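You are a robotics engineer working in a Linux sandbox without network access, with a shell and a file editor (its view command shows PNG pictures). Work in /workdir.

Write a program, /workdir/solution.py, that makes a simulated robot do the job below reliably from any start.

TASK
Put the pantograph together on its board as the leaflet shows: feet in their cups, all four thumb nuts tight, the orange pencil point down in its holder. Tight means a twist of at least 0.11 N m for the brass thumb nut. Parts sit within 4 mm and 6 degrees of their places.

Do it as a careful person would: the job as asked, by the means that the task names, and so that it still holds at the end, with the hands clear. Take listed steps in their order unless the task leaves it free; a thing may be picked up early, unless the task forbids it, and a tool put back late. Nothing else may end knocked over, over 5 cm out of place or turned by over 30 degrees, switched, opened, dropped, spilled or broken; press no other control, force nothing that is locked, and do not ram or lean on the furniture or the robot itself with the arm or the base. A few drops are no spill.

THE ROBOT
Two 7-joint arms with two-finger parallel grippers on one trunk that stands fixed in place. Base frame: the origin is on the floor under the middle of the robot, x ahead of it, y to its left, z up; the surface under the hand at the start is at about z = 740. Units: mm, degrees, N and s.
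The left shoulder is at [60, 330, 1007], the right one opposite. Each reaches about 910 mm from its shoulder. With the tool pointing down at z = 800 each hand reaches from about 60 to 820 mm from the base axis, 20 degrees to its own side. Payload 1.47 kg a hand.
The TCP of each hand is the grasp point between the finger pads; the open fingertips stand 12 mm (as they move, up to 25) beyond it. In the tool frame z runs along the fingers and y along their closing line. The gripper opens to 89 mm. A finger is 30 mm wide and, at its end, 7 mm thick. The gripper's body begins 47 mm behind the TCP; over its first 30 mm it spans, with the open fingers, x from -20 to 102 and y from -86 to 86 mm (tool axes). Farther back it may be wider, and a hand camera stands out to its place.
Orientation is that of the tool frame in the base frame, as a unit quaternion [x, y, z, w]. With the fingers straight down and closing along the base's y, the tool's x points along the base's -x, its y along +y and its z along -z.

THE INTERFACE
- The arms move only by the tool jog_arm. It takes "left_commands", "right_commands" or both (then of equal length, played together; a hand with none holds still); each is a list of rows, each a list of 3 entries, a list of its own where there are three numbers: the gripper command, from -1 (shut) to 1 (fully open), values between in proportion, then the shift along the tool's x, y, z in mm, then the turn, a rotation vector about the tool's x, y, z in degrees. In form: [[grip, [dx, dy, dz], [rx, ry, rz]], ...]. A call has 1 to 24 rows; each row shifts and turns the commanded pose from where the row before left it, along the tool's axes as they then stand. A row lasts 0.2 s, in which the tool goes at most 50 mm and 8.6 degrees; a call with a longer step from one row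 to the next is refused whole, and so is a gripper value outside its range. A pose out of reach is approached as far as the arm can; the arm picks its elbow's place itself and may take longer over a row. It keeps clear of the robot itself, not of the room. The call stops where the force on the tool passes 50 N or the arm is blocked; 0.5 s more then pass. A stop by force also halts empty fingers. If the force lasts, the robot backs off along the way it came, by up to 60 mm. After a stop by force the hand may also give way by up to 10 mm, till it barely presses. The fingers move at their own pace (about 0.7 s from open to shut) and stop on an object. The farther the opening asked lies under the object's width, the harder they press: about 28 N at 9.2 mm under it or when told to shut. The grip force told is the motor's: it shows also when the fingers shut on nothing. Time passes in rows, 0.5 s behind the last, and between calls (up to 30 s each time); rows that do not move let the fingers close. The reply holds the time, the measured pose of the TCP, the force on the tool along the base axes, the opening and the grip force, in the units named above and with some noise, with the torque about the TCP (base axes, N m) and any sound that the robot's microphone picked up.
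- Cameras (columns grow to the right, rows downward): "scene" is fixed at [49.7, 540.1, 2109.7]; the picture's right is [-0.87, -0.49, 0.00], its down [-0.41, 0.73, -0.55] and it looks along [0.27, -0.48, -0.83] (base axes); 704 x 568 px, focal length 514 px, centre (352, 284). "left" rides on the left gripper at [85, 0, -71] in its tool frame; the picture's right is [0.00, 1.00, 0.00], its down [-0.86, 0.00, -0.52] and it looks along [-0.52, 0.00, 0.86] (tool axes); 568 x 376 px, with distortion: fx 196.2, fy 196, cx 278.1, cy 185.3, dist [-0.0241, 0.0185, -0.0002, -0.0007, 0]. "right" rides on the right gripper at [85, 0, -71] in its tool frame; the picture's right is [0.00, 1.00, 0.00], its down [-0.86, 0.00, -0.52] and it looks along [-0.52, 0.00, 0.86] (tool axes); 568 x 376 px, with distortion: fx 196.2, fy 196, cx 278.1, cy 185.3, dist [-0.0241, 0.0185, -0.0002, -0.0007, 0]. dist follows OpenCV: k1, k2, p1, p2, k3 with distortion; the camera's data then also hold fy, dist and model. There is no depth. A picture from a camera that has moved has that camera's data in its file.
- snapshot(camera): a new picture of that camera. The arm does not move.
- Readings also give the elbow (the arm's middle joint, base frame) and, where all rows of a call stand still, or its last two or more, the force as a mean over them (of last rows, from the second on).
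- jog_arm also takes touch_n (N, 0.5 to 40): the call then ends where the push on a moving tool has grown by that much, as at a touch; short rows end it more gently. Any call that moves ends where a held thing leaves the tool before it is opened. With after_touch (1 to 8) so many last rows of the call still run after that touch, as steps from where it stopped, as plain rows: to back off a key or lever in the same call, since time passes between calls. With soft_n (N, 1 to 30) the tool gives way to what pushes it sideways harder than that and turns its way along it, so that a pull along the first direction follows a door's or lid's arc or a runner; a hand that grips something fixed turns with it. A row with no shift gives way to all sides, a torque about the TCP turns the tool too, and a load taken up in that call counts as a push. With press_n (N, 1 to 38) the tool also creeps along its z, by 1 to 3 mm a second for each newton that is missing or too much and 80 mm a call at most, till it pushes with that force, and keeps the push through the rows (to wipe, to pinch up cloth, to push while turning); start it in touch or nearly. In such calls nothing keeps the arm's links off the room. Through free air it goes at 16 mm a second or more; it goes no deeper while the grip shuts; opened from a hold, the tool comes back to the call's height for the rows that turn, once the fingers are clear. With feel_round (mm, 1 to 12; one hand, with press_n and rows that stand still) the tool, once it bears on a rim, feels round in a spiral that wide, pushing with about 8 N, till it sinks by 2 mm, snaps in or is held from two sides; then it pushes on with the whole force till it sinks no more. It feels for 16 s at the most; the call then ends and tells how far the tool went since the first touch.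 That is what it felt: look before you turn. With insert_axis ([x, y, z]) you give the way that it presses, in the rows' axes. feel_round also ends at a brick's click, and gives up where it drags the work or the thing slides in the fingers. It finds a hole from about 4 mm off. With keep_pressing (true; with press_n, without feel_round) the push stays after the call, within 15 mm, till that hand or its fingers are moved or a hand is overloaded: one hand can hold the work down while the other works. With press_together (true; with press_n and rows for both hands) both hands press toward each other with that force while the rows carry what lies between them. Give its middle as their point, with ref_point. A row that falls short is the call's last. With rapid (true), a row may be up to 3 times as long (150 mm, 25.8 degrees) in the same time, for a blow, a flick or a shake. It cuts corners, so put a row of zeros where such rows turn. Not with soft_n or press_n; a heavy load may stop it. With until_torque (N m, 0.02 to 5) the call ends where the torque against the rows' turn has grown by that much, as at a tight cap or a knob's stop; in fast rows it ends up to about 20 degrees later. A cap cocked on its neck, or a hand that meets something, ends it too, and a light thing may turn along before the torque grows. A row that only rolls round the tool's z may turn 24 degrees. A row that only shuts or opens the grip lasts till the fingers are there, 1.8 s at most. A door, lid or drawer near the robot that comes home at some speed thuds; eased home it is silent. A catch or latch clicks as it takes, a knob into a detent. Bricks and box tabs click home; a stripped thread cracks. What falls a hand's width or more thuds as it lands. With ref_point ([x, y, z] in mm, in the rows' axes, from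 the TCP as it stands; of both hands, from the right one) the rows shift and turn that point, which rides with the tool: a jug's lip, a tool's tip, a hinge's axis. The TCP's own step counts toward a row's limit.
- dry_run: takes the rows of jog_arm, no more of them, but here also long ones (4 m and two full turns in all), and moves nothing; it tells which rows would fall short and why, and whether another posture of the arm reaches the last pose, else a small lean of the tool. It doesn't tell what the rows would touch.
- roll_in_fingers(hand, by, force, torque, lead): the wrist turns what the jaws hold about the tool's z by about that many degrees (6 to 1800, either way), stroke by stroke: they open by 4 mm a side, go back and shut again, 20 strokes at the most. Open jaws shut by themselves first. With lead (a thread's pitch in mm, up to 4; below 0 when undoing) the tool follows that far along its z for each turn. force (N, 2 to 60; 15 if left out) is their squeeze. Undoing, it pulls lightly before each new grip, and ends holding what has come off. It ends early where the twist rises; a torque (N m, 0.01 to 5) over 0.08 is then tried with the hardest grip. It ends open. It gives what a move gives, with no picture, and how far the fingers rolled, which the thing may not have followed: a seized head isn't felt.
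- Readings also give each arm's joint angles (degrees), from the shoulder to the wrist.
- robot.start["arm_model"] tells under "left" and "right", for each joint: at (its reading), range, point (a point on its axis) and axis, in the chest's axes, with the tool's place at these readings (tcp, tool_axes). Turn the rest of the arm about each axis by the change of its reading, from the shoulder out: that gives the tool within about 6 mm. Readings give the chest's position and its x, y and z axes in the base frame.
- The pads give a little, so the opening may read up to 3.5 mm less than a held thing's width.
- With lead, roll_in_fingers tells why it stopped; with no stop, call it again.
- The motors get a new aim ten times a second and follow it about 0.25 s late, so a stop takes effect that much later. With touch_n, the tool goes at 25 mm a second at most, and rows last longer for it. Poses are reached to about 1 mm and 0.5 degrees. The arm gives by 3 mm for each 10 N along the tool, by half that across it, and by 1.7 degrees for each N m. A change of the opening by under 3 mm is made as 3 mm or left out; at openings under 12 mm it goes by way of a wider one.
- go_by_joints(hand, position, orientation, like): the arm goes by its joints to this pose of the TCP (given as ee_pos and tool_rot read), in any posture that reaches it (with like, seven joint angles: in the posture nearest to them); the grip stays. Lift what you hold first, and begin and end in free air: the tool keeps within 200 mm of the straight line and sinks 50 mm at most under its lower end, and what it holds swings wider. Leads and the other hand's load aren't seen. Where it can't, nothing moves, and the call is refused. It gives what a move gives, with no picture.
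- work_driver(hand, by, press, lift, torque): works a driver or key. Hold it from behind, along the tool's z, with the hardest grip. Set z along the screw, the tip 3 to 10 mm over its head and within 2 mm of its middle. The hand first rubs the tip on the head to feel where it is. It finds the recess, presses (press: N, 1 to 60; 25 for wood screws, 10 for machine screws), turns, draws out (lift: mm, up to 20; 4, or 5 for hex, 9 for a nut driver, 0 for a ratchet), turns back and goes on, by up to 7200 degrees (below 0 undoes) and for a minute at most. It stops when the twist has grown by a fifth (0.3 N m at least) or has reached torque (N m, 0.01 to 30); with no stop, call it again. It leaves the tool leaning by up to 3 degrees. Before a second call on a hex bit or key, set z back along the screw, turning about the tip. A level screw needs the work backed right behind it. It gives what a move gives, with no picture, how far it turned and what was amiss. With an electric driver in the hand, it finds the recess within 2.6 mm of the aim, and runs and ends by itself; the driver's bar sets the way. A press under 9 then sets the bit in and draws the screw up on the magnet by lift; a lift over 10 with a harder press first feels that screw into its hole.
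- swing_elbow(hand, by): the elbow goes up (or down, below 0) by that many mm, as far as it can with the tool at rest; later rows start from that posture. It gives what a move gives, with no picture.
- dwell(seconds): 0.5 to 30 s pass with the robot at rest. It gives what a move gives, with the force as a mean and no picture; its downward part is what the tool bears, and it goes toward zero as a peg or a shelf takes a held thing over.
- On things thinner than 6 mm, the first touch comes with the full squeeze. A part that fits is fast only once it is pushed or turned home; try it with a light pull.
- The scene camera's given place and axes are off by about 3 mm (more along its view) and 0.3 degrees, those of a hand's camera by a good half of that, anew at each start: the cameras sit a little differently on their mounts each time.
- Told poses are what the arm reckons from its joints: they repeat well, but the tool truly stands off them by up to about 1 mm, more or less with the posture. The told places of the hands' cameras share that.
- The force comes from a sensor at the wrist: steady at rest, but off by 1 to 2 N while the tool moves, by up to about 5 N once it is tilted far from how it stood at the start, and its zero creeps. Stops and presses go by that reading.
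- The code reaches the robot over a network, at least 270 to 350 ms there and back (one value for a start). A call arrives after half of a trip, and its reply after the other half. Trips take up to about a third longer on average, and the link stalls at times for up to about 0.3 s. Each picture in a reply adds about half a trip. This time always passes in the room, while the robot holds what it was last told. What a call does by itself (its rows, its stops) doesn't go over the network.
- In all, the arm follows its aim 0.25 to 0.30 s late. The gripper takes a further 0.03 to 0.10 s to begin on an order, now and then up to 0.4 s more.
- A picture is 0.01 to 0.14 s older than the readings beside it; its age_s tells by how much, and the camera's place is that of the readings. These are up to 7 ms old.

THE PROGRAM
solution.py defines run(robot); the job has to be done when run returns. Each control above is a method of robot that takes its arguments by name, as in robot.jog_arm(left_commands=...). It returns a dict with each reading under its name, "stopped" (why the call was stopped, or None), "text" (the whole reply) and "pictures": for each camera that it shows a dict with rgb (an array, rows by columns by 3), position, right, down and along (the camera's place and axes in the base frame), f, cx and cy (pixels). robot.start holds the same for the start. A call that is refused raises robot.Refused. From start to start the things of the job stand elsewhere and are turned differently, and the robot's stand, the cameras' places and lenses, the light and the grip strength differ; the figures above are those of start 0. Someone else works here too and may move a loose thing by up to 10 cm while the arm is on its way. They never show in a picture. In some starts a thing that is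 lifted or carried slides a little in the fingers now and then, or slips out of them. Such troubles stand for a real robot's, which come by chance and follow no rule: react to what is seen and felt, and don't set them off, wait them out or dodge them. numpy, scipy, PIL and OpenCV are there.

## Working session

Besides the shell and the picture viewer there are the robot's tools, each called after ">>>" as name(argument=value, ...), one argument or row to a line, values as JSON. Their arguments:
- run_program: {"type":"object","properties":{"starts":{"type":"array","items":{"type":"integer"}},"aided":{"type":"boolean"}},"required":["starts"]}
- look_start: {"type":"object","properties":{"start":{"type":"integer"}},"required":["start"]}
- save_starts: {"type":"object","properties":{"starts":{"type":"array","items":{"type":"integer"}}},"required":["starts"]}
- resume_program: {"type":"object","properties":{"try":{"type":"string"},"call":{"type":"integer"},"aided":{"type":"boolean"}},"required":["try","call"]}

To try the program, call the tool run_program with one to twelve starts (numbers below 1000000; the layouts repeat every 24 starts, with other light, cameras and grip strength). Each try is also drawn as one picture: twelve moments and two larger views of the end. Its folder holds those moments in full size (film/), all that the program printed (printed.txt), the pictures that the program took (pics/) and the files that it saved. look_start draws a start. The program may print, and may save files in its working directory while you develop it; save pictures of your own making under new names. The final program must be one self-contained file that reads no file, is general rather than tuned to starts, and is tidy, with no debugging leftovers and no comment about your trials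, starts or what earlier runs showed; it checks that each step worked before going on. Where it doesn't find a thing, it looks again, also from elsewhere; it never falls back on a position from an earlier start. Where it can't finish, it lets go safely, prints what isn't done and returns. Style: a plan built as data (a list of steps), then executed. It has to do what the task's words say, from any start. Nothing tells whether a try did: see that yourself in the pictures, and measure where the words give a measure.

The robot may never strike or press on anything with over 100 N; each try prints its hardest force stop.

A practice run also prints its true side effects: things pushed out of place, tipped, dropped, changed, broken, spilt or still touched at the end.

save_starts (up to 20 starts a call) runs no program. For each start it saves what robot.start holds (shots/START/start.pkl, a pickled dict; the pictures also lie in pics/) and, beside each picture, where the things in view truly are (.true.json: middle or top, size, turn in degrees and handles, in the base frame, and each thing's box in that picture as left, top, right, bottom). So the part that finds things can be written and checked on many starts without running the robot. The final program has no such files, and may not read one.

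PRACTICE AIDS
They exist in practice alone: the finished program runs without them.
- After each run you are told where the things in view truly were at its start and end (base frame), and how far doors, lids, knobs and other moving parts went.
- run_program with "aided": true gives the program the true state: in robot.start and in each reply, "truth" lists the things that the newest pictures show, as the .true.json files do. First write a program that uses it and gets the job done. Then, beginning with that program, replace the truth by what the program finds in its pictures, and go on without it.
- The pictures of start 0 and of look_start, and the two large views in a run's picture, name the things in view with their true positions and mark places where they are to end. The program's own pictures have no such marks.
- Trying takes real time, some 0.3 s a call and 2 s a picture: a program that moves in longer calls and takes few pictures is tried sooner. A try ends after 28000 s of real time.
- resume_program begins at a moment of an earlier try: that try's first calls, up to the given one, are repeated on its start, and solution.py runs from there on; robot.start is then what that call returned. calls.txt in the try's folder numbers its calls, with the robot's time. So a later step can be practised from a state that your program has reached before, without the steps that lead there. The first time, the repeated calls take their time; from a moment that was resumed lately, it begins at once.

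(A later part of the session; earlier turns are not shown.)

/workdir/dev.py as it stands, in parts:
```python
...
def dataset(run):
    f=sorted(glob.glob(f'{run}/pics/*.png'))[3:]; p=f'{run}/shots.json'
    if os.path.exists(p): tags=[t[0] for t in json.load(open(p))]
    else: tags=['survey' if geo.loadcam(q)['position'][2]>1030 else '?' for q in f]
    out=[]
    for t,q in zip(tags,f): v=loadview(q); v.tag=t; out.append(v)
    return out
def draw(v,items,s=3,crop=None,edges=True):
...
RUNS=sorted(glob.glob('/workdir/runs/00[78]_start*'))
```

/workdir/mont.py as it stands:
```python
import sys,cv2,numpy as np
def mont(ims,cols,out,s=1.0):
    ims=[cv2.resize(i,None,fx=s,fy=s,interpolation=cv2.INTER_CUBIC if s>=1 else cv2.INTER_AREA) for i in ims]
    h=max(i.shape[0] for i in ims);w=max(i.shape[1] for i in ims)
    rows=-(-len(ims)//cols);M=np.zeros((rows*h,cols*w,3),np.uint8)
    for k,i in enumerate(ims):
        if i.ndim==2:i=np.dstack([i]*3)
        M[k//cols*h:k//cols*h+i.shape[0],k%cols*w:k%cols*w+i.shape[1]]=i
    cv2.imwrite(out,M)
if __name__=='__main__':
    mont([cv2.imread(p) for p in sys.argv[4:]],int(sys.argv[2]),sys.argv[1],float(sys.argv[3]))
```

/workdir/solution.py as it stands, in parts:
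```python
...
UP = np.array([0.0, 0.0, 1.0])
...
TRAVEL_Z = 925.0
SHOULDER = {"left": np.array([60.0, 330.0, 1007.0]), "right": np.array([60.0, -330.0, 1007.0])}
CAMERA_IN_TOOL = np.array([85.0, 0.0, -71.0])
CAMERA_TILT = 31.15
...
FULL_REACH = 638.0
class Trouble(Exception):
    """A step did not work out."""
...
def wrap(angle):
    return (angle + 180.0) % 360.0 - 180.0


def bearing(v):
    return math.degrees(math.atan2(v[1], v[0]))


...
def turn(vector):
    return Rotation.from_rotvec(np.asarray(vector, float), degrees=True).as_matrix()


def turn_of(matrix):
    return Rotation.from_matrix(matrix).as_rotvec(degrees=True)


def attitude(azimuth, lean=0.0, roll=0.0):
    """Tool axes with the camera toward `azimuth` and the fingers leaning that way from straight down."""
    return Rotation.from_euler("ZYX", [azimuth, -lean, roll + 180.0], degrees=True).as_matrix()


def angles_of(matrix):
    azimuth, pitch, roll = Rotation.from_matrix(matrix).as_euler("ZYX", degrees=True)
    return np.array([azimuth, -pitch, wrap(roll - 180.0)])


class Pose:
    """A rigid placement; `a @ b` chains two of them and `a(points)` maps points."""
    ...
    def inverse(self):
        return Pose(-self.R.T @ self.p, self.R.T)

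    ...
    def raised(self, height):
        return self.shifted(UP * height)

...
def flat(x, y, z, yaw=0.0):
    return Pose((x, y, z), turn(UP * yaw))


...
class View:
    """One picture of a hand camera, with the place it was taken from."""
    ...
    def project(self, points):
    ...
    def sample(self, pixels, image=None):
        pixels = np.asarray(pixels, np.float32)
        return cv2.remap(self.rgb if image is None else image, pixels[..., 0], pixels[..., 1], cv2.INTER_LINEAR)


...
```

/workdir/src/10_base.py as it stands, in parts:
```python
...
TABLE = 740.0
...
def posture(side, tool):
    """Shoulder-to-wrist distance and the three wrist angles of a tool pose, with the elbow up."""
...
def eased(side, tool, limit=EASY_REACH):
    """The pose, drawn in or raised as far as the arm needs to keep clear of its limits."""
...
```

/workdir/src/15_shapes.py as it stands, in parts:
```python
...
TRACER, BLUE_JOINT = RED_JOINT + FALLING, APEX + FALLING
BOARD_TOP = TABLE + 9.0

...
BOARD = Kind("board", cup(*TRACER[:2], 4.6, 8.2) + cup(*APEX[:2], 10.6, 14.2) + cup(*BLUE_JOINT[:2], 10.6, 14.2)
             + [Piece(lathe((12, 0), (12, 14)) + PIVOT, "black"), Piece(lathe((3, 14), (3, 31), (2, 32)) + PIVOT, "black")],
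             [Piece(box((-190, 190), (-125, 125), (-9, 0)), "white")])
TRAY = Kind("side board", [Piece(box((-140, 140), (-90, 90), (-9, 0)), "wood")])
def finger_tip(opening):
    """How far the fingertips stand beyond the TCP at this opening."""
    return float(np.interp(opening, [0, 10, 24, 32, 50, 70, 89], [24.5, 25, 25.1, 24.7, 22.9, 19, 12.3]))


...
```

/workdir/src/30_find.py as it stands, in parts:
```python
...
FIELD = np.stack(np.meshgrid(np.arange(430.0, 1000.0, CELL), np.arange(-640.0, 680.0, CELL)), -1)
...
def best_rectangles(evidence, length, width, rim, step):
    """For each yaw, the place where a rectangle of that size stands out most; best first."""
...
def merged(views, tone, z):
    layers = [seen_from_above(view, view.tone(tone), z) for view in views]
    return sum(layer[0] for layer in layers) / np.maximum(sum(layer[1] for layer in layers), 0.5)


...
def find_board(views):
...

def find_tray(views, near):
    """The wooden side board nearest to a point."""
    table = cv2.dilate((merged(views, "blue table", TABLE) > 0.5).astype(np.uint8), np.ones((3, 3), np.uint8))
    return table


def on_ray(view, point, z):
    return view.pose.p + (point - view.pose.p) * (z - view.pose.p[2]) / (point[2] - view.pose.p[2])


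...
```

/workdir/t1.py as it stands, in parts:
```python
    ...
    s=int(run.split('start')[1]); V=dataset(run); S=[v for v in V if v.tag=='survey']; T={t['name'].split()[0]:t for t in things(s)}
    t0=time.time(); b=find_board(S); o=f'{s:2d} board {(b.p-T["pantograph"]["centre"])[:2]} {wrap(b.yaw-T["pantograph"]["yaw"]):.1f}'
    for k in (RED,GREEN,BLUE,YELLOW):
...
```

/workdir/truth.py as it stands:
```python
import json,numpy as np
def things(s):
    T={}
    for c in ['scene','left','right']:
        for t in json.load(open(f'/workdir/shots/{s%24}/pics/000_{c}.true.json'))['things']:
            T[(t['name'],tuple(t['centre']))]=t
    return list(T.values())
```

View /workdir/v/a.png

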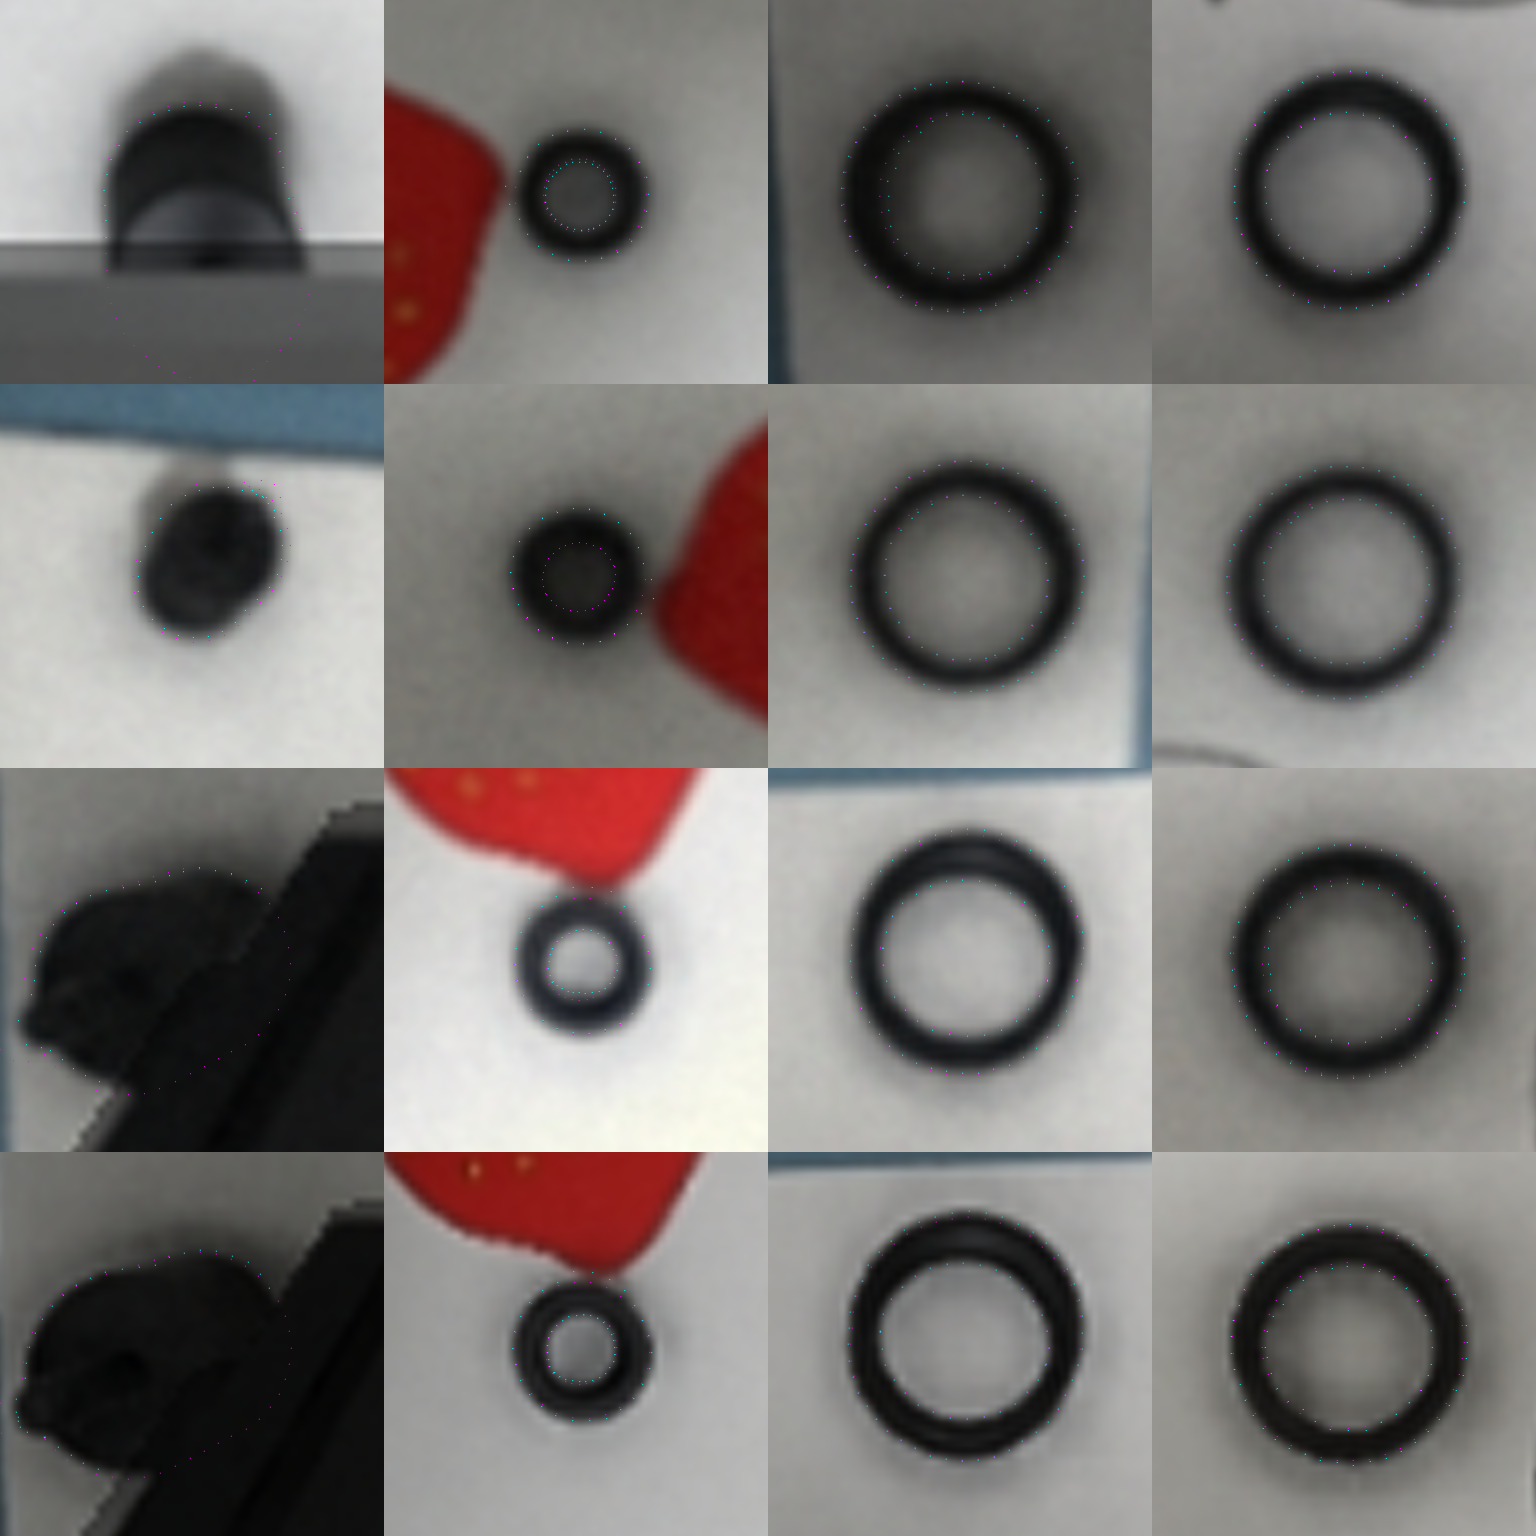

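```bash
cd /workdir; cat > src/40_arm.py <<'E'


# ---------------------------------------------------------------- moving

class Arm:
    """One arm: turns wanted poses into rows and keeps its newest readings."""

    def __init__(self, robot, side):
        self.robot, self.side = robot, side
        self.asked, self.mount = 89.0, Pose()
        self.read(robot.start)
        self.aim = self.tool

    def read(self, reply):
        side = self.side
        self.reply = reply
        self.tool = Pose(reply[side + "_ee_pos"], Rotation.from_quat(reply[side + "_tool_rot"]).as_matrix())
        self.force = np.array(reply[side + "_force"], float)
        self.torque = np.array(reply[side + "_ft_torque"], float)
        self.opening = float(reply[side + "_grip_width"])
        self.joints = np.array(reply[side + "_joint angles"], float)

    def row(self, start, end):
        step = start.inverse() @ end
        return [float(np.clip(self.asked / 44.5 - 1.0, -1.0, 1.0)), step.p.tolist(), turn_of(step.R).tolist()]

    def send(self, rows, end, **options):
        """Plays rows that lead to `end`; tells whether they all ran."""
        self.read(self.robot.jog_arm(**{self.side + "_commands": rows}, **options))
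        stopped = self.reply["stopped"]
        astray = np.linalg.norm(self.tool.p - end.p) > 6.0
        self.aim = self.tool if stopped or astray else end
        return not stopped

    def follow(self, poses, **options):
        for first in range(0, len(poses), 24):
            batch = [self.aim] + poses[first:first + 24]
            if not self.send([self.row(a, b) for a, b in zip(batch, batch[1:])], batch[-1], **options):
                return False
        return True

    def line(self, start, goal, step=40.0):
        """Poses on the straight way, turning the way round that the wrist allows."""
        first = angles_of(start.R)
        change = wrap(angles_of(goal.R) - first)
        if abs(change[0]) > 40.0:
            outward = [bearing(pose.p - SHOULDER[self.side]) for pose in (start, goal)]
            spins = [wrap(angles_of(pose.R)[0] - way) for pose, way in zip((start, goal), outward)]
            if abs(spins[0]) > 160.0 and spins[0] * self.joints[6] * (1 if self.side == "left" else -1) < 0:
                spins[0] -= math.copysign(360.0, spins[0])
            change[0] = spins[1] - spins[0] + outward[1] - outward[0]
        count = max(1, math.ceil(np.linalg.norm(goal.p - start.p) / step), math.ceil(np.abs(change).sum() / 8.4))
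        return [Pose(start.p + (goal.p - start.p) * i / count, attitude(*(first + change * i / count)))
                for i in range(1, count + 1)]

    def move(self, goal, step=40.0, **options):
        return self.follow(self.line(self.aim, goal, step), **options)

    def travel(self, goal, height=TRAVEL_Z):
        """Goes up, across and down to a pose in free air."""
        def above(pose):
            return eased(self.side, pose.raised(max(0.0, height - pose.p[2])), FULL_REACH - 8.0)

        up, over = above(self.aim), above(goal)
        across = [eased(self.side, pose, FULL_REACH - 8.0) for pose in self.line(up, over, 36.0)]
        poses = [self.aim]
        for pose in self.line(self.aim, up) + across + self.line(over, goal, 30.0):
            if np.linalg.norm(pose.p - poses[-1].p) > 0.01 or np.abs(pose.R - poses[-1].R).max() > 1e-4:
                poses += self.line(poses[-1], pose, 48.0)
        if not self.follow(poses[1:]) or np.linalg.norm(self.tool.p - goal.p) > 6.0:
            raise Trouble(f"the {self.side} hand did not get to {np.round(goal.p)}: {self.reply['stopped']}")

    def settle(self, goal, within=0.2, tries=5):
        """Corrects the aim until the measured pose is the wanted one."""
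        for _ in range(tries):
            shift, twist = goal.p - self.tool.p, turn_of(goal.R @ self.tool.R.T)
            if np.linalg.norm(shift) < within and np.linalg.norm(twist) < within * 0.7:
                return
            self.move(Pose(self.aim.p + shift, turn(twist) @ self.aim.R))

    def grip(self, opening):
        self.asked = opening
        self.send([self.row(self.aim, self.aim)], self.aim)
        return self.opening

    def look(self):
        picture = self.robot.snapshot(camera=self.side)["pictures"][self.side]
        return View(picture, self.tool, self.opening, self.mount)

    def facing(self, point, distance, azimuth=None, lean=CAMERA_TILT):
        """A tool pose that has the point in the middle of the picture, from about that far."""
        point = np.asarray(point, float)
        R = attitude(bearing(point - SHOULDER[self.side]) if azimuth is None else azimuth, lean)
        sight = R @ turn([0.0, -CAMERA_TILT, 0.0]) @ UP
        return eased(self.side, Pose(point - sight * distance - R @ CAMERA_IN_TOOL, R))

    def park(self):
        self.travel(Pose((470.0, SHOULDER[self.side][1] * 1.3, 960.0), attitude(0.0, 20.0)))
E
cat > build.sh <<'E'
#!/bin/bash
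# build.sh [experiment.py]  -> solution.py
cd /workdir
if [ -n "$1" ]; then cat src/[0-8]*.py "$@" > solution.py; else cat src/*.py > solution.py; fi
python3 -m py_compile solution.py && wc -l solution.py
E
chmod +x build.sh
cat > x1.py <<'E'

import pickle
def run(robot):
    L,R=Arm(robot,'left'),Arm(robot,'right'); out=[]; log=open('log.txt','w')
    def shot(a,tag):
        pic=robot.snapshot(camera=a.side)["pictures"][a.side]; out.append((tag,a.side,pic,a.tool.p,a.tool.R,a.opening))
        print(tag,a.side,a.tool.p.round(1),angles_of(a.tool.R).round(1),'J',a.joints[4:],np.round(posture(a.side,a.tool),1),file=log)
    t=[t for t in robot.start['truth'] if t['name']=='pantograph board'] if isinstance(robot.start['truth'],list) else None
    t=t[0]; B=flat(*t['centre'][:2],749,t['yaw']); c=B([-20,10,0])
    L.park(); R.park()
    for a in (L,R):
        b=bearing(c-SHOULDER[a.side])
        for az,lean,d in ((0,31,260),(0,31,190),(0,60,220),(0,5,220),(60,31,220),(-60,31,220),(90,10,220),(-90,10,220)):
            a.travel(a.facing(c,d,b+az,lean),height=860); shot(a,'cal')
        for p in ([-20,-100,0],[-20,-150,0]):
            q=B(p); a.travel(Pose((q[0],q[1],790),attitude(bearing(q-SHOULDER[a.side]),0))); a.grip(24); a.move(a.aim.raised(-40),step=2,touch_n=2)
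            print('touch',a.side,a.tool.p.round(2),a.tool.p[2]-finger_tip(a.opening),a.force,file=log)
            a.move(a.aim.raised(30))
        a.grip(89); a.park()
    L.travel(Pose((560,120,900),attitude(0,0)))
    R.travel(Pose((560,-60,960),attitude(90,90+31-40)))
    for w in (89,36,20):
        L.grip(w); shot(R,'gy'); out.append(('other',L.tool.p,L.tool.R,L.opening))
    L.travel(Pose((560,120,900),attitude(90,0)),height=900)
    for w in (20,36,89):
        L.grip(w); shot(R,'gx'); out.append(('other',L.tool.p,L.tool.R,L.opening))
    pickle.dump(out,open('out.pkl','wb'))
E
./build.sh x1.py
```

```text
675 solution.py
```

>>> run_program(
  starts=[23,14],
  aided=true,
)

```text
start 23: the program ran to its end; ended at 156 s after 69 calls; force stops 0; side effects: none; picture: runs/010_start23/film.png
truly, at the start (base frame, mm): pantograph board middle [650.0, 96.0, 760.0], turned -90.0 degrees; red pantograph bar middle [650.0, 461.0, 768.0], turned -5.0 degrees; green pantograph bar middle [645.0, 402.0, 768.0], turned -5.0 degrees; blue pantograph bar middle [670.0, -143.0, 770.0], turned -1.0 degrees; yellow pantograph bar middle [669.0, -203.0, 773.0], turned -1.0 degrees; jumbo pencil middle [665.0, 521.0, 801.0], turned -95.0 degrees; brass thumb nut middle [690.0, -320.0, 748.0], turned -178.0 degrees; brass thumb nut middle [755.0, -334.0, 748.0], turned -161.0 degrees; brass thumb nut middle [625.0, -230.0, 757.0], turned -16.0 degrees; brass thumb nut middle [793.0, -211.0, 757.0], turned 66.0 degrees
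truly, at the end (base frame, mm): pantograph board middle [650.0, 96.0, 760.0], turned -90.0 degrees; red pantograph bar middle [650.0, 461.0, 768.0], turned -5.0 degrees; green pantograph bar middle [645.0, 402.0, 768.0], turned -5.0 degrees; blue pantograph bar middle [670.0, -143.0, 770.0], turned -1.0 degrees; yellow pantograph bar middle [669.0, -203.0, 773.0], turned -1.0 degrees; upper bar board middle [669.0, -203.0, 755.0], turned -91.0 degrees; lower bar board middle [650.0, 461.0, 765.0], turned -95.0 degrees; pantograph leaflet middle [996.0, 198.0, 873.0], turned -78.0 degrees

start 14: the program ran to its end; ended at 150 s after 69 calls; force stops 0; side effects: none; picture: runs/010_start14/film.png
truly, at the start (base frame, mm): pantograph board middle [641.0, 59.0, 760.0], turned -93.0 degrees; red pantograph bar middle [708.0, 393.0, 768.0], turned -13.0 degrees; green pantograph bar middle [692.0, 307.0, 764.0], turned 160.0 degrees; blue pantograph bar middle [745.0, -166.0, 751.0], turned -3.0 degrees; yellow pantograph bar middle [704.0, -282.0, 773.0], turned -5.0 degrees; jumbo pencil middle [731.0, 450.0, 801.0], turned -103.0 degrees; brass thumb nut middle [577.0, -345.0, 757.0], turned -161.0 degrees; brass thumb nut middle [745.0, -343.0, 757.0], turned -168.0 degrees; brass thumb nut middle [568.0, -262.0, 757.0], turned 151.0 degrees; brass thumb nut middle [799.0, -296.0, 757.0], turned 27.0 degrees; upper bar board middle [704.0, -282.0, 755.0], turned -95.0 degrees
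truly, at the end (base frame, mm): pantograph board middle [641.0, 59.0, 760.0], turned -93.0 degrees; red pantograph bar middle [708.0, 393.0, 768.0], turned -13.0 degrees; green pantograph bar middle [692.0, 307.0, 764.0], turned 160.0 degrees; blue pantograph bar middle [745.0, -166.0, 751.0], turned -3.0 degrees; yellow pantograph bar middle [704.0, -282.0, 773.0], turned -5.0 degrees; upper bar board middle [704.0, -282.0, 755.0], turned -95.0 degrees; lower bar board middle [708.0, 393.0, 765.0], turned -103.0 degrees
```

```bash
cd /workdir; cat runs/010_start23/log.txt; grep touch runs/010_start14/log.txt; cat > t5.py <<'E'
from dev import *
import pickle
for s in (23,14):
    out=pickle.load(open(f'runs/010_start{s}/out.pkl','rb'))
    t=[t for t in things(s) if t['name']=='pantograph board'][0]; B0=flat(*t['centre'][:2],749,t['yaw'])
    for side in ('left','right'):
        for sel in (range(8),(0,1,2,3),(0,4,5),(1,6,7),(0,2,4,5)):
            W=[View(o[2],Pose(o[3],o[4]),o[5]) for o in out if o[0]=='cal' and o[1]==side]; W=[W[i] for i in sel]
            B,su,m=fit(BOARD,B0,W,(3,3,3,0,0,1),(6,4,3,2,1.5,1.5),mount=(2,2,3,.25,.25,.25))
            print(s,side,list(sel),B.p,f'{B.yaw:.2f} s{su:.2f}',m.p,turn_of(m.R))
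ims=[o[2]['rgb'][:,:,::-1] for o in out if o[0] in('gx','gy')]
mont(ims,3,'v/a.png',1.1)
E
python3 t5.py
```

```text
cal left [626.1 127.6 929.4] [-19.8  31.1   0.1] J [ 1.  14.8 -0.7] [ 4.194e+02  3.000e-01  1.490e+01 -2.000e-01]
cal left [625.8 127.9 934.8] [-19.8  31.1   0.1] J [ 0.9 15.6 -0.6] [ 4.203e+02  2.000e-01  1.570e+01 -1.000e-01]
cal left [ 577.5  145.2 1103.8] [-19.6  60.3   0.1] J [-2.2 -7.2  2. ] [ 469.1   -1.1   15.  -177.5]
cal left [677.1 109.9 869.3] [-19.7   5.    0.2] J [ 3.1 56.1 -1.8] [ 5.672e+02  2.000e-01  5.610e+01 -1.000e-01]
cal left [633.   93.2 864.5] [40.4 30.9  0.1] J [-17.   40.8  83.9] [510.2  40.8  48.1 -98. ]
cal left [653.5 151.8 864.4] [-79.7  31.    0. ] J [ 12.7  40.2 -81.3] [509.7 -40.9  48.   98.3]
cal left [662.2 123.5 868.9] [70.2 10.1  0. ] J [ 2.8 62.4 89.8] [572.   11.3  63.2 -97.7]
cal left [656.8 108.5 869.3] [-1.095e+02  9.800e+00  1.000e-01] J [ -3.6  62.3 -89.2] [571.3 -11.   62.9  97.4]
touch left [549.6 116.2 776.6] 751.5007142857143 [-0.2 -0.2  0.1]
touch left [499.7 115.9 764.7] 739.6007142857143 [-0.2 -0.4  0.6]
cal right [629.8  94.9 904.5] [36.7 30.9 -0.1] J [12.4 21.7 -8.2] [ 5.235e+02 -3.000e-01  2.120e+01  4.000e-01]
cal right [631.   95.5 854.5] [36.7 30.9 -0.1] J [13.6 15.9 -9.4] [ 5.205e+02 -4.000e-01  1.530e+01  4.000e-01]
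cal right [ 587.8   64.6 1072. ] [36.9 59.9 -0.3] J [ 14.6  -9.6 -13.2] [ 5.464e+02 -2.000e-01  1.540e+01  1.786e+02]
cal right [628.6  94.5 870. ] [36.8  5.  -0.2] J [11.7 66.8 -4.9] [ 6.208e+02 -2.000e-01  6.620e+01  1.000e-01]
cal right [663.5  81.3 865.2] [96.6 31.1 -0.2] J [ 24.2  55.9 -82.4] [610.3  34.6  58.6 -86.6]
cal right [626.4 130.8 864.7] [-23.5  31.2   0.1] J [19.  55.5 63.1] [611.3 -34.6  59.1  86.8]
cal right [605.9  86.4 869.4] [ 1.267e+02  1.000e+01 -1.000e-01] J [ 12.4  72.3 -96.7] [620.2  10.5  72.1 -95.8]
cal right [615.6  74.4 869.6] [-53.2  10.1   0.1] J [25.  74.6 81. ] [621.1 -10.6  72.4  95.8]
touch right [549.6 116.6 777.1] 752.0007142857143 [-0.7 -0.6  0. ]
touch right [499.8 115.7 765. ] 739.9007142857142 [-0.4  0.   0.7]
gy right [559.3 -60.2 960.6] [91.9 81.1 -1.8] J [-28.8  33.8 -70.7] [ 452.2   87.1   80.6 -137.7]
gy right [559.3 -60.2 960.6] [91.9 81.1 -1.8] J [-28.8  33.8 -70.7] [ 452.2   87.1   80.6 -137.7]
gy right [559.3 -60.2 960.6] [91.9 81.1 -1.8] J [-28.8  33.8 -70.7] [ 452.2   87.1   80.6 -137.7]
gx right [559.3 -60.2 960.6] [91.9 81.1 -1.8] J [-28.8  33.8 -70.7] [ 452.2   87.1   80.6 -137.7]
gx right [559.3 -60.2 960.6] [91.9 81.1 -1.8] J [-28.8  33.8 -70.7] [ 452.2   87.1   80.6 -137.7]
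gx right [559.3 -60.2 960.6] [91.9 81.1 -1.8] J [-28.8  33.8 -70.7] [ 452.2   87.1   80.6 -137.7]
touch left [542.4  84.9 777.3] 752.1999999999999 [0.  0.  0.4]
touch left [492.1  86.4 765.3] 740.1999999999999 [0.  0.  0.5]
touch right [542.3  84.4 776.9] 751.8 [ 0.  -0.2  0.3]
touch right [492.1  86.8 765.2] 740.1 [0.1 0.4 0.2]
23 left [0, 1, 2, 3, 4, 5, 6, 7] [649.58  97.67 752.68] -90.05 s0.88 [-0.15  1.57  0.91] [ 0.17  0.1  -0.19]
23 left [0, 1, 2, 3] [649.92  96.69 751.46] -90.04 s0.83 [ 0.28 -0.19  1.61] [-0.02  0.17 -0.13]
23 left [0, 4, 5] [649.48  97.66 751.26] -90.25 s0.95 [0.1  1.67 2.4 ] [ 0.19  0.07 -0.02]
23 left [1, 6, 7] [649.57  97.66 751.58] -90.14 s0.93 [-0.21  0.52  1.9 ] [ 0.01  0.09 -0.07]
23 left [0, 2, 4, 5] [649.5   97.65 752.16] -90.19 s0.84 [-0.05  1.48  1.47] [ 0.14  0.11 -0.08]
23 right [0, 1, 2, 3, 4, 5, 6, 7] [650.33  96.49 752.14] -89.96 s0.82 [ 1.12  0.64 -0.71] [-0.2   0.13 -0.25]
23 right [0, 1, 2, 3] [649.97  97.25 752.  ] -89.87 s0.74 [ 0.47  0.91 -0.94] [-0.1   0.04 -0.33]
23 right [0, 4, 5] [650.27  96.5  750.17] -90.17 s0.92 [1.48 1.1  1.2 ] [-0.09  0.07 -0.01]
23 right [1, 6, 7] [650.27  96.4  752.34] -90.13 s0.90 [ 1.63  0.65 -0.76] [-0.22 -0.01 -0.08]
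23 right [0, 2, 4, 5] [650.27  96.5  750.58] -90.16 s0.76 [1.39 1.   0.82] [-0.11  0.09 -0.02]
14 left [0, 1, 2, 3, 4, 5, 6, 7] [641.27  60.04 752.05] -93.03 s0.87 [0.74 0.3  1.64] [-0.11  0.12 -0.14]
14 left [0, 1, 2, 3] [641.79  59.77 752.33] -93.05 s0.82 [ 0.45 -0.01  1.29] [-0.08  0.17 -0.08]
14 left [0, 4, 5] [641.37  60.16 751.37] -93.17 s0.94 [1.34 0.47 2.43] [-0.05  0.   -0.01]
14 left [1, 6, 7] [641.13  60.   752.79] -93.10 s0.93 [0.96 0.79 0.88] [-0.06  0.04 -0.06]
14 left [0, 2, 4, 5] [641.38  60.15 752.16] -93.13 s0.83 [1.22 0.33 1.63] [-0.09  0.03 -0.05]
14 right [0, 1, 2, 3, 4, 5, 6, 7] [641.83  59.35 751.75] -92.79 s0.85 [-1.41 -0.05  1.65] [-0.18 -0.15 -0.3 ]
14 right [0, 1, 2, 3] [642.44  58.66 751.43] -92.91 s0.79 [-0.48  0.09  1.7 ] [-0.12 -0.17 -0.21]
14 right [0, 4, 5] [641.75  59.47 751.27] -93.10 s0.93 [-1.23  0.44  2.29] [-0.06 -0.17 -0.  ]
14 right [1, 6, 7] [641.7   59.22 752.37] -92.94 s0.91 [-1.98  0.14  1.25] [-0.17 -0.01 -0.12]
14 right [0, 2, 4, 5] [641.71  59.48 752.11] -93.16 s0.80 [-1.05  0.27  1.41] [-0.1  -0.22  0.06]
```

View /workdir/v/a.png

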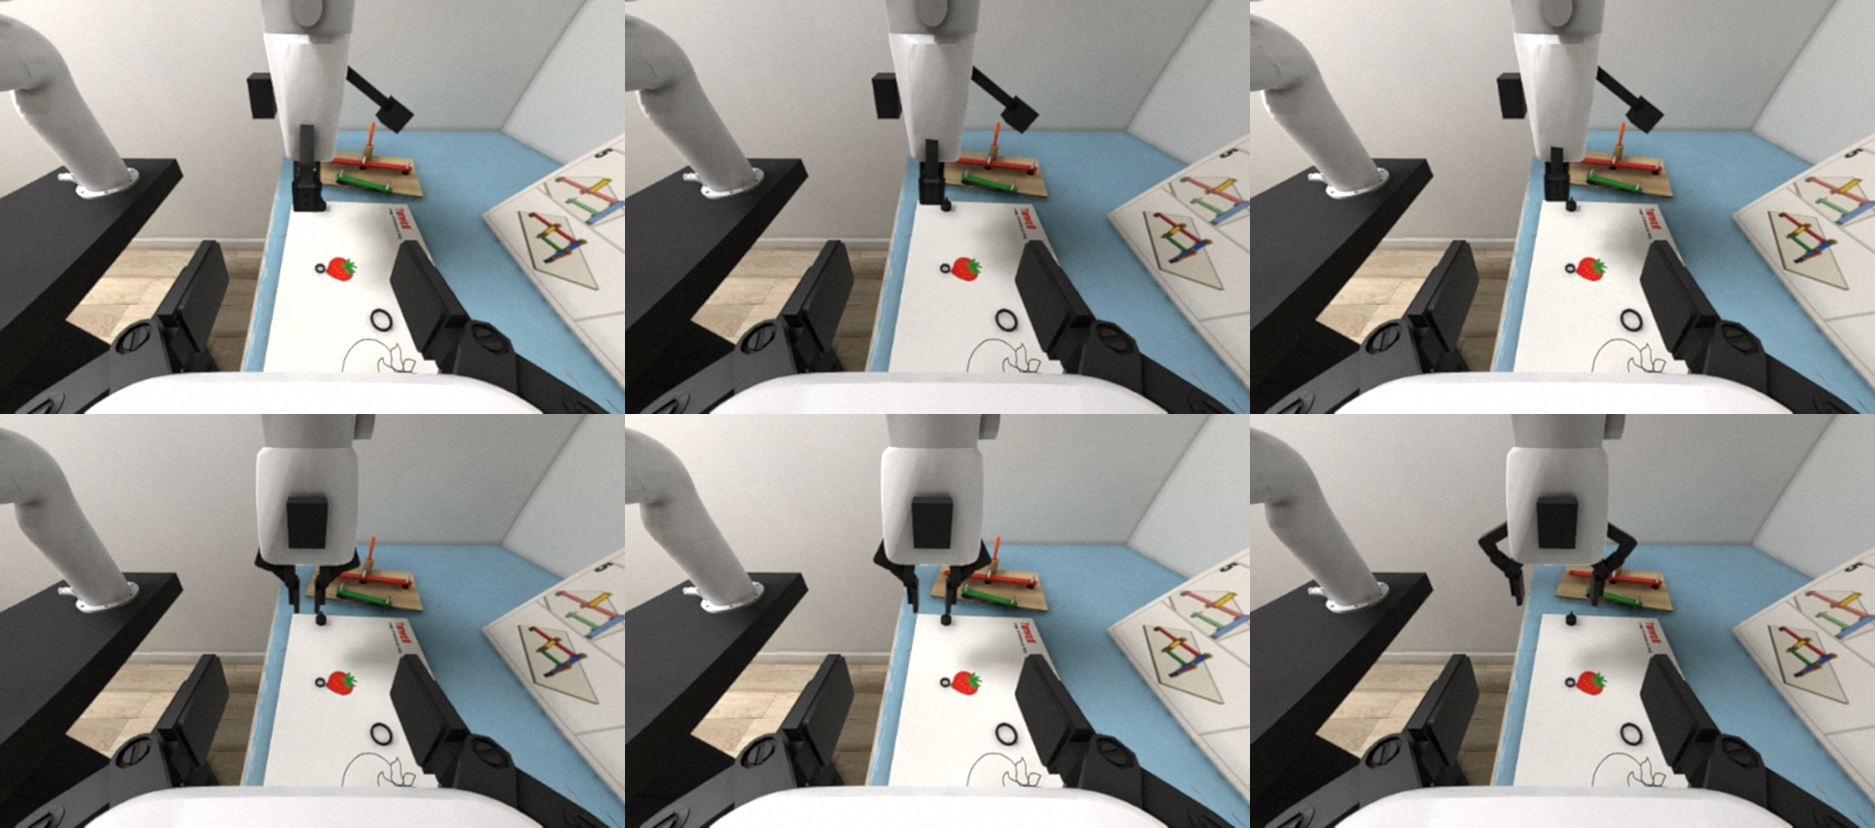

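```bash
cd /workdir; cat > t5.py <<'E'
from dev import *
import pickle
out=pickle.load(open(f'runs/010_start14/out.pkl','rb'))
ims=[]
for i,o in enumerate(out):
    if o[0] in('gx','gy') and (o[0]=='gx' or out[i+1][3]>80):
        v=View(o[2],Pose(o[3],o[4]),o[5]); T=Pose(out[i+1][1],out[i+1][2])
        a,z=np.meshgrid(np.arange(-110,110,.5),np.arange(-230,35,.5)); P=np.dstack([a,0*a,z] if o[0]=='gy' else [0*a,a,z])
        im=np.ascontiguousarray(v.sample(v.project(T(P)),o[2]['rgb'])[:,:,::-1]); im=(255*(im/255)**.6).astype(np.uint8)
        for k in range(-100,101,20): cv2.line(im,((k+110)*2,0),((k+110)*2,600),(0,0,255) if k==0 else (0,200,0),1); cv2.putText(im,str(k),((k+110)*2-8,12),0,.35,(255,0,0))
        for k in range(-220,31,20): cv2.line(im,(0,(k+230)*2),(500,(k+230)*2),(0,0,255) if k==0 else (0,200,0),1); cv2.putText(im,str(k),(0,(k+230)*2),0,.35,(255,0,0))
        ims.append(im)
mont(ims,4,'v/a.png',1.1)
E
python3 t5.py; sed -i 's/^BOARD_TOP = TABLE + 9.0/BOARD_TOP = TABLE + 12.0/; s/lathe((3, 14), (3, 31), (2, 32))/lathe((3, 14), (3, 28), (2, 29))/; s/(-125, 125), (-9, 0)/(-125, 125), (-12, 0)/' src/15_shapes.py
```

```text
(no output)
```

View /workdir/v/a.png

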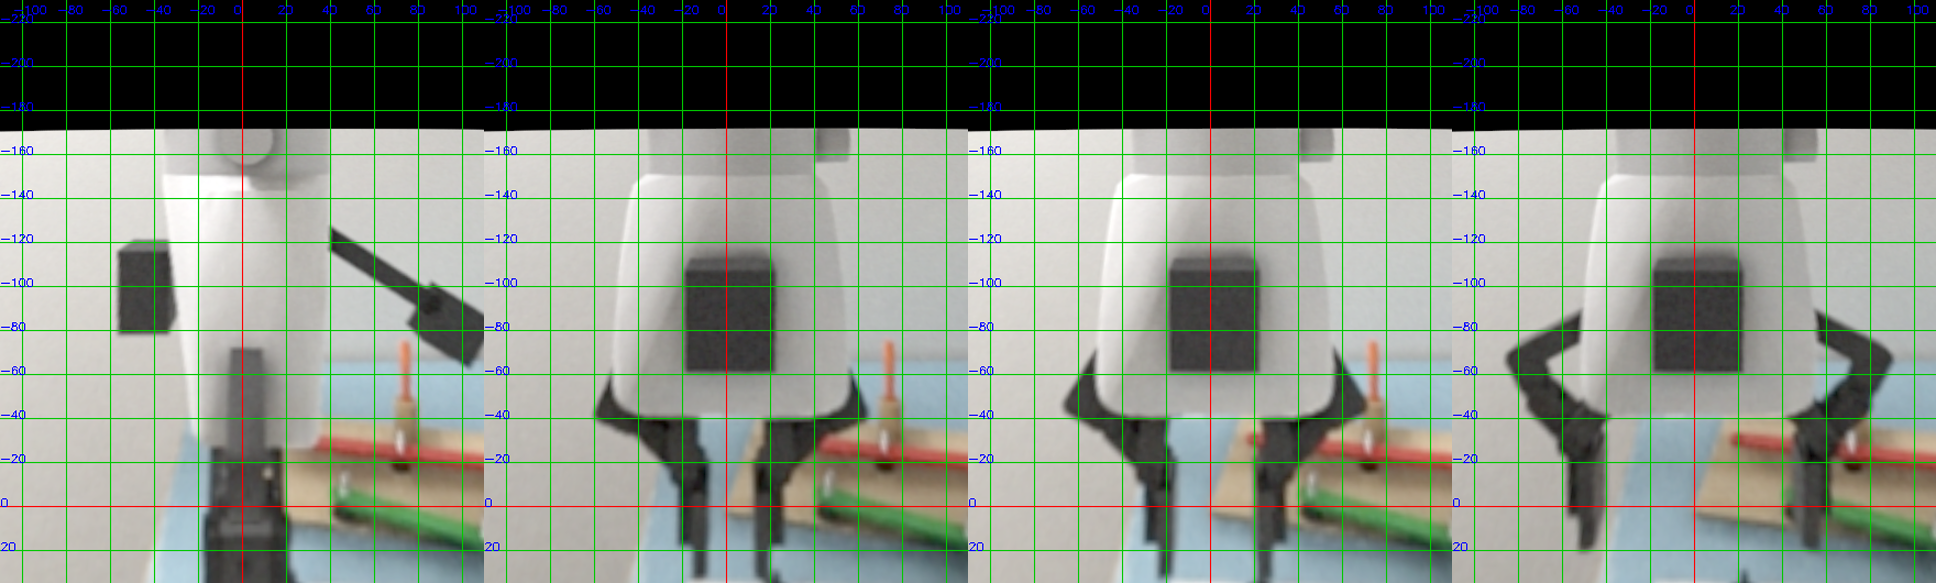

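```bash
cd /workdir; cat > t6.py <<'E'
from dev import *
ims=[]
for run in RUNS[4:]:
    s=int(run.split('start')[1]); V=dataset(run); W=[v for v in V if v.tag.startswith('brass')]
    N=[t for t in things(s) if t['name'].startswith('brass')]
    for t in N:
        c=np.array(t['centre']); U=sorted(V,key=lambda v:np.linalg.norm(v.project(c)-v.centre)+(0 if v in W else 60))
        for v in U[:2]:
            im=draw(v,[],s=3,crop=(c,24)); cv2.putText(im,f'{s} t{t["tilt"]}',(2,12),0,.4,(255,255,255)); ims.append(im)
mont(ims,12,'v/a.png',1.1)
E
python3 t6.py
```

```text
(no output)
```

View /workdir/v/a.png

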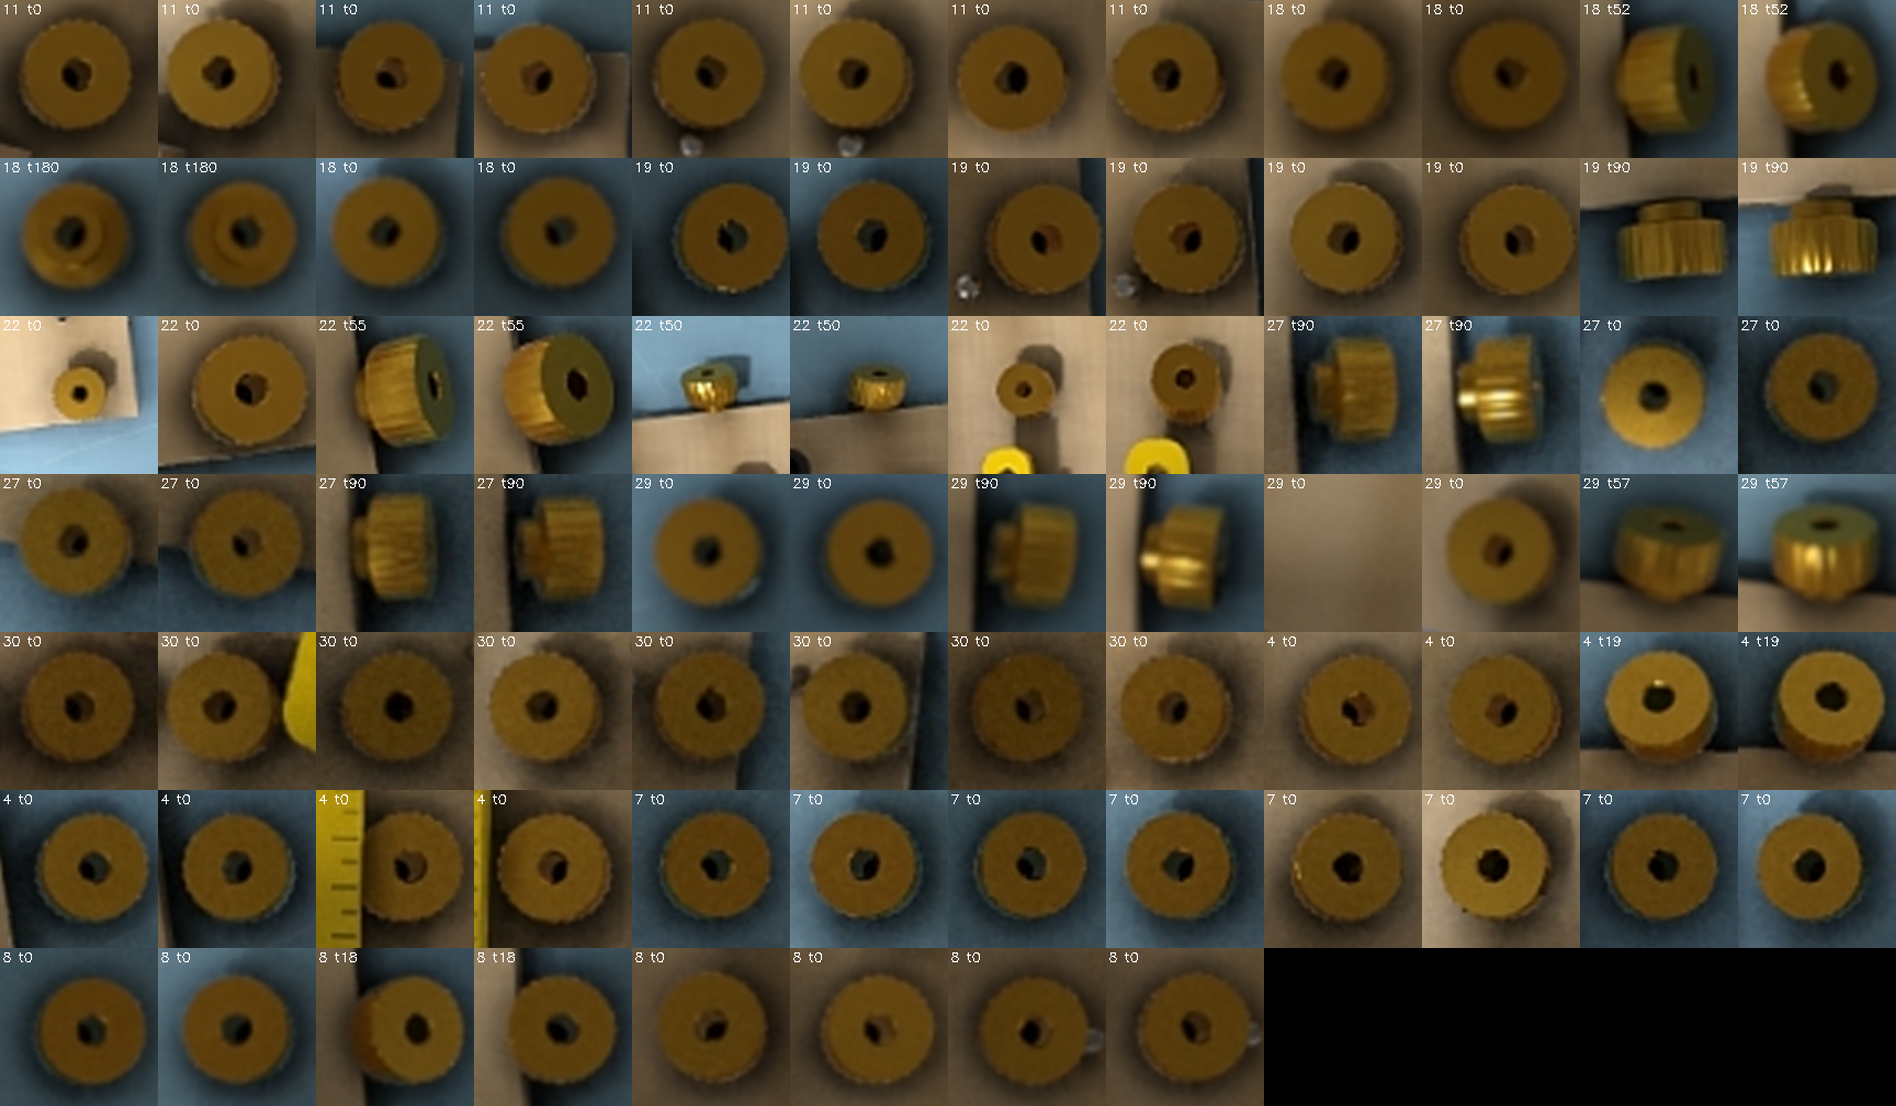

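```bash
cd /workdir; python3 - <<'E'
s=open('src/30_find.py').read()
a=s.index('def find_tray'); b=s.index('def on_ray')
s=s[:a]+'''def find_trays(views, board):
    """The wooden side boards left and right of the board."""
    wood = merged(views, "wood", TRAY_TOP) * (FIELD[..., 0] > 500.0)
    trays = []
    for sign in (1.0, -1.0):
        _, (x, y), yaw = best_rectangles(wood * (sign * (FIELD[..., 1] - board.p[1]) > 0), 280.0, 180.0, 12.0, 2.0)[0]
        trays.append(fit(TRAY, flat(x, y, TRAY_TOP, wrap(2 * yaw) / 2), views, (6, 6, 0, 0, 0, 2), (5, 3, 2))[0])
    return trays


'''+s[b:]
open('src/30_find.py','w').write(s)
s=open('src/15_shapes.py').read()
s=s.replace('BOARD_TOP = TABLE + 12.0','BOARD_TOP, TRAY_TOP = TABLE + 12.0, TABLE + 9.0')
open('src/15_shapes.py','w').write(s)
E
cat > t7.py <<'E'
from dev import *
ims=[]
for run in RUNS:
    s=int(run.split('start')[1]); V=dataset(run); S=[v for v in V if v.tag=='survey']; T={t['name'].split()[0]:t for t in things(s)}
    t0=time.time(); b=find_board(S); t1=time.time(); tr=find_trays(S,b); o=f'{s:2d} board {(b.p-T["pantograph"]["centre"])[:2]} {wrap(b.yaw-T["pantograph"]["yaw"]):.1f}'
    for q,n in zip(tr,('lower','upper')):
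        if n in T: o+=f' {n} {(q.p-T[n]["centre"])[:2]} {wrap(q.yaw-90-T[n]["yaw"]):.1f}'
        else: o+=f' {n}@ {q.p[:2]} {q.yaw:.0f}'
    print(o,f'{t1-t0:.1f} {time.time()-t1:.1f}')
    if s in (7,11,30):
        W=sorted([v for v in V if v.side=='right'],key=lambda v:np.linalg.norm(v.pose.p-tr[1].p-[0,0,200]))[:3]
        for v,z in zip(W,(21,21,0)):
            a,c=np.meshgrid(np.arange(-140,140,.5),np.arange(90,-90,-.5)); im=np.clip(v.sample(v.project(tr[1](np.dstack([a,c,0*a+z]))),v.rgb),0,255).astype(np.uint8)[:,:,::-1].copy()
            for k in range(-140,141,20): cv2.line(im,((k+140)*2,0),((k+140)*2,600),(0,0,255) if k==0 else (0,200,0),1); cv2.putText(im,str(k),((k+140)*2-8,12),0,.35,(255,0,0))
            for k in range(-80,81,20): cv2.line(im,(0,(90-k)*2),(600,(90-k)*2),(0,0,255) if k==0 else (0,200,0),1); cv2.putText(im,str(k),(0,(90-k)*2),0,.35,(255,0,0))
            ims.append(im)
mont(ims,3,'v/a.png',1.1)
E
python3 t7.py
```

```text
 1 board [-0.1   1.29] 0.4 lower@ [667.95 426.78] -10 upper [0.58 1.34] 0.3 0.9 0.9
 3 board [-2.12  2.67] -0.1 lower@ [699.68 372.97] 2 upper [-1.06  2.46] 0.2 0.9 0.8
 5 board [0.39 1.84] 0.3 lower@ [723.77 452.79] 0 upper [0.58 1.16] 0.1 0.9 0.8
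 6 board [1.72 0.05] -0.0 lower@ [724.81 449.33] -2 upper@ [ 737.96 -224.68] -3 0.9 0.8
11 board [1.27 3.88] -0.1 lower [ 0.76 -1.5 ] 0.4 upper [0.43 2.77] -0.2 0.9 0.8
18 board [1.08 3.06] 0.6 lower [0.41 2.43] 0.6 upper@ [ 686.28 -260.79] -0 0.9 0.8
19 board [1.43 1.36] -0.6 lower@ [711.82 356.9 ] 5 upper [-0.88 -2.54] -0.3 0.9 0.8
22 board [1.47 1.45] 0.0 lower [0.27 2.33] 0.1 upper [ 1.26 -2.63] 0.3 0.9 0.8
27 board [-1.22 -0.51] -0.3 lower@ [697.7  374.89] 2 upper [ 2.1  -1.45] -0.2 0.9 0.8
29 board [ 1.07 -0.65] 0.1 lower@ [729.46 451.56] -0 upper [-0.45 -0.55] -0.1 0.9 0.8
30 board [0.96 1.3 ] -0.2 lower@ [724.84 450.14] -2 upper@ [ 738.11 -222.44] -3 0.9 0.8
 4 board [ 0.   -1.38] 0.4 lower@ [665.67 372.01] -1 upper [-0.2 -2.2] -0.2 0.9 0.8
 7 board [-0.67  1.95] -0.4 lower@ [722.55 462.03] -6 upper [0.13 0.21] 0.0 0.9 0.8
 8 board [ 0.05 -0.6 ] 0.0 lower@ [703.52 387.89] 1 upper [-1.17 -0.91] 0.2 0.9 0.8
```

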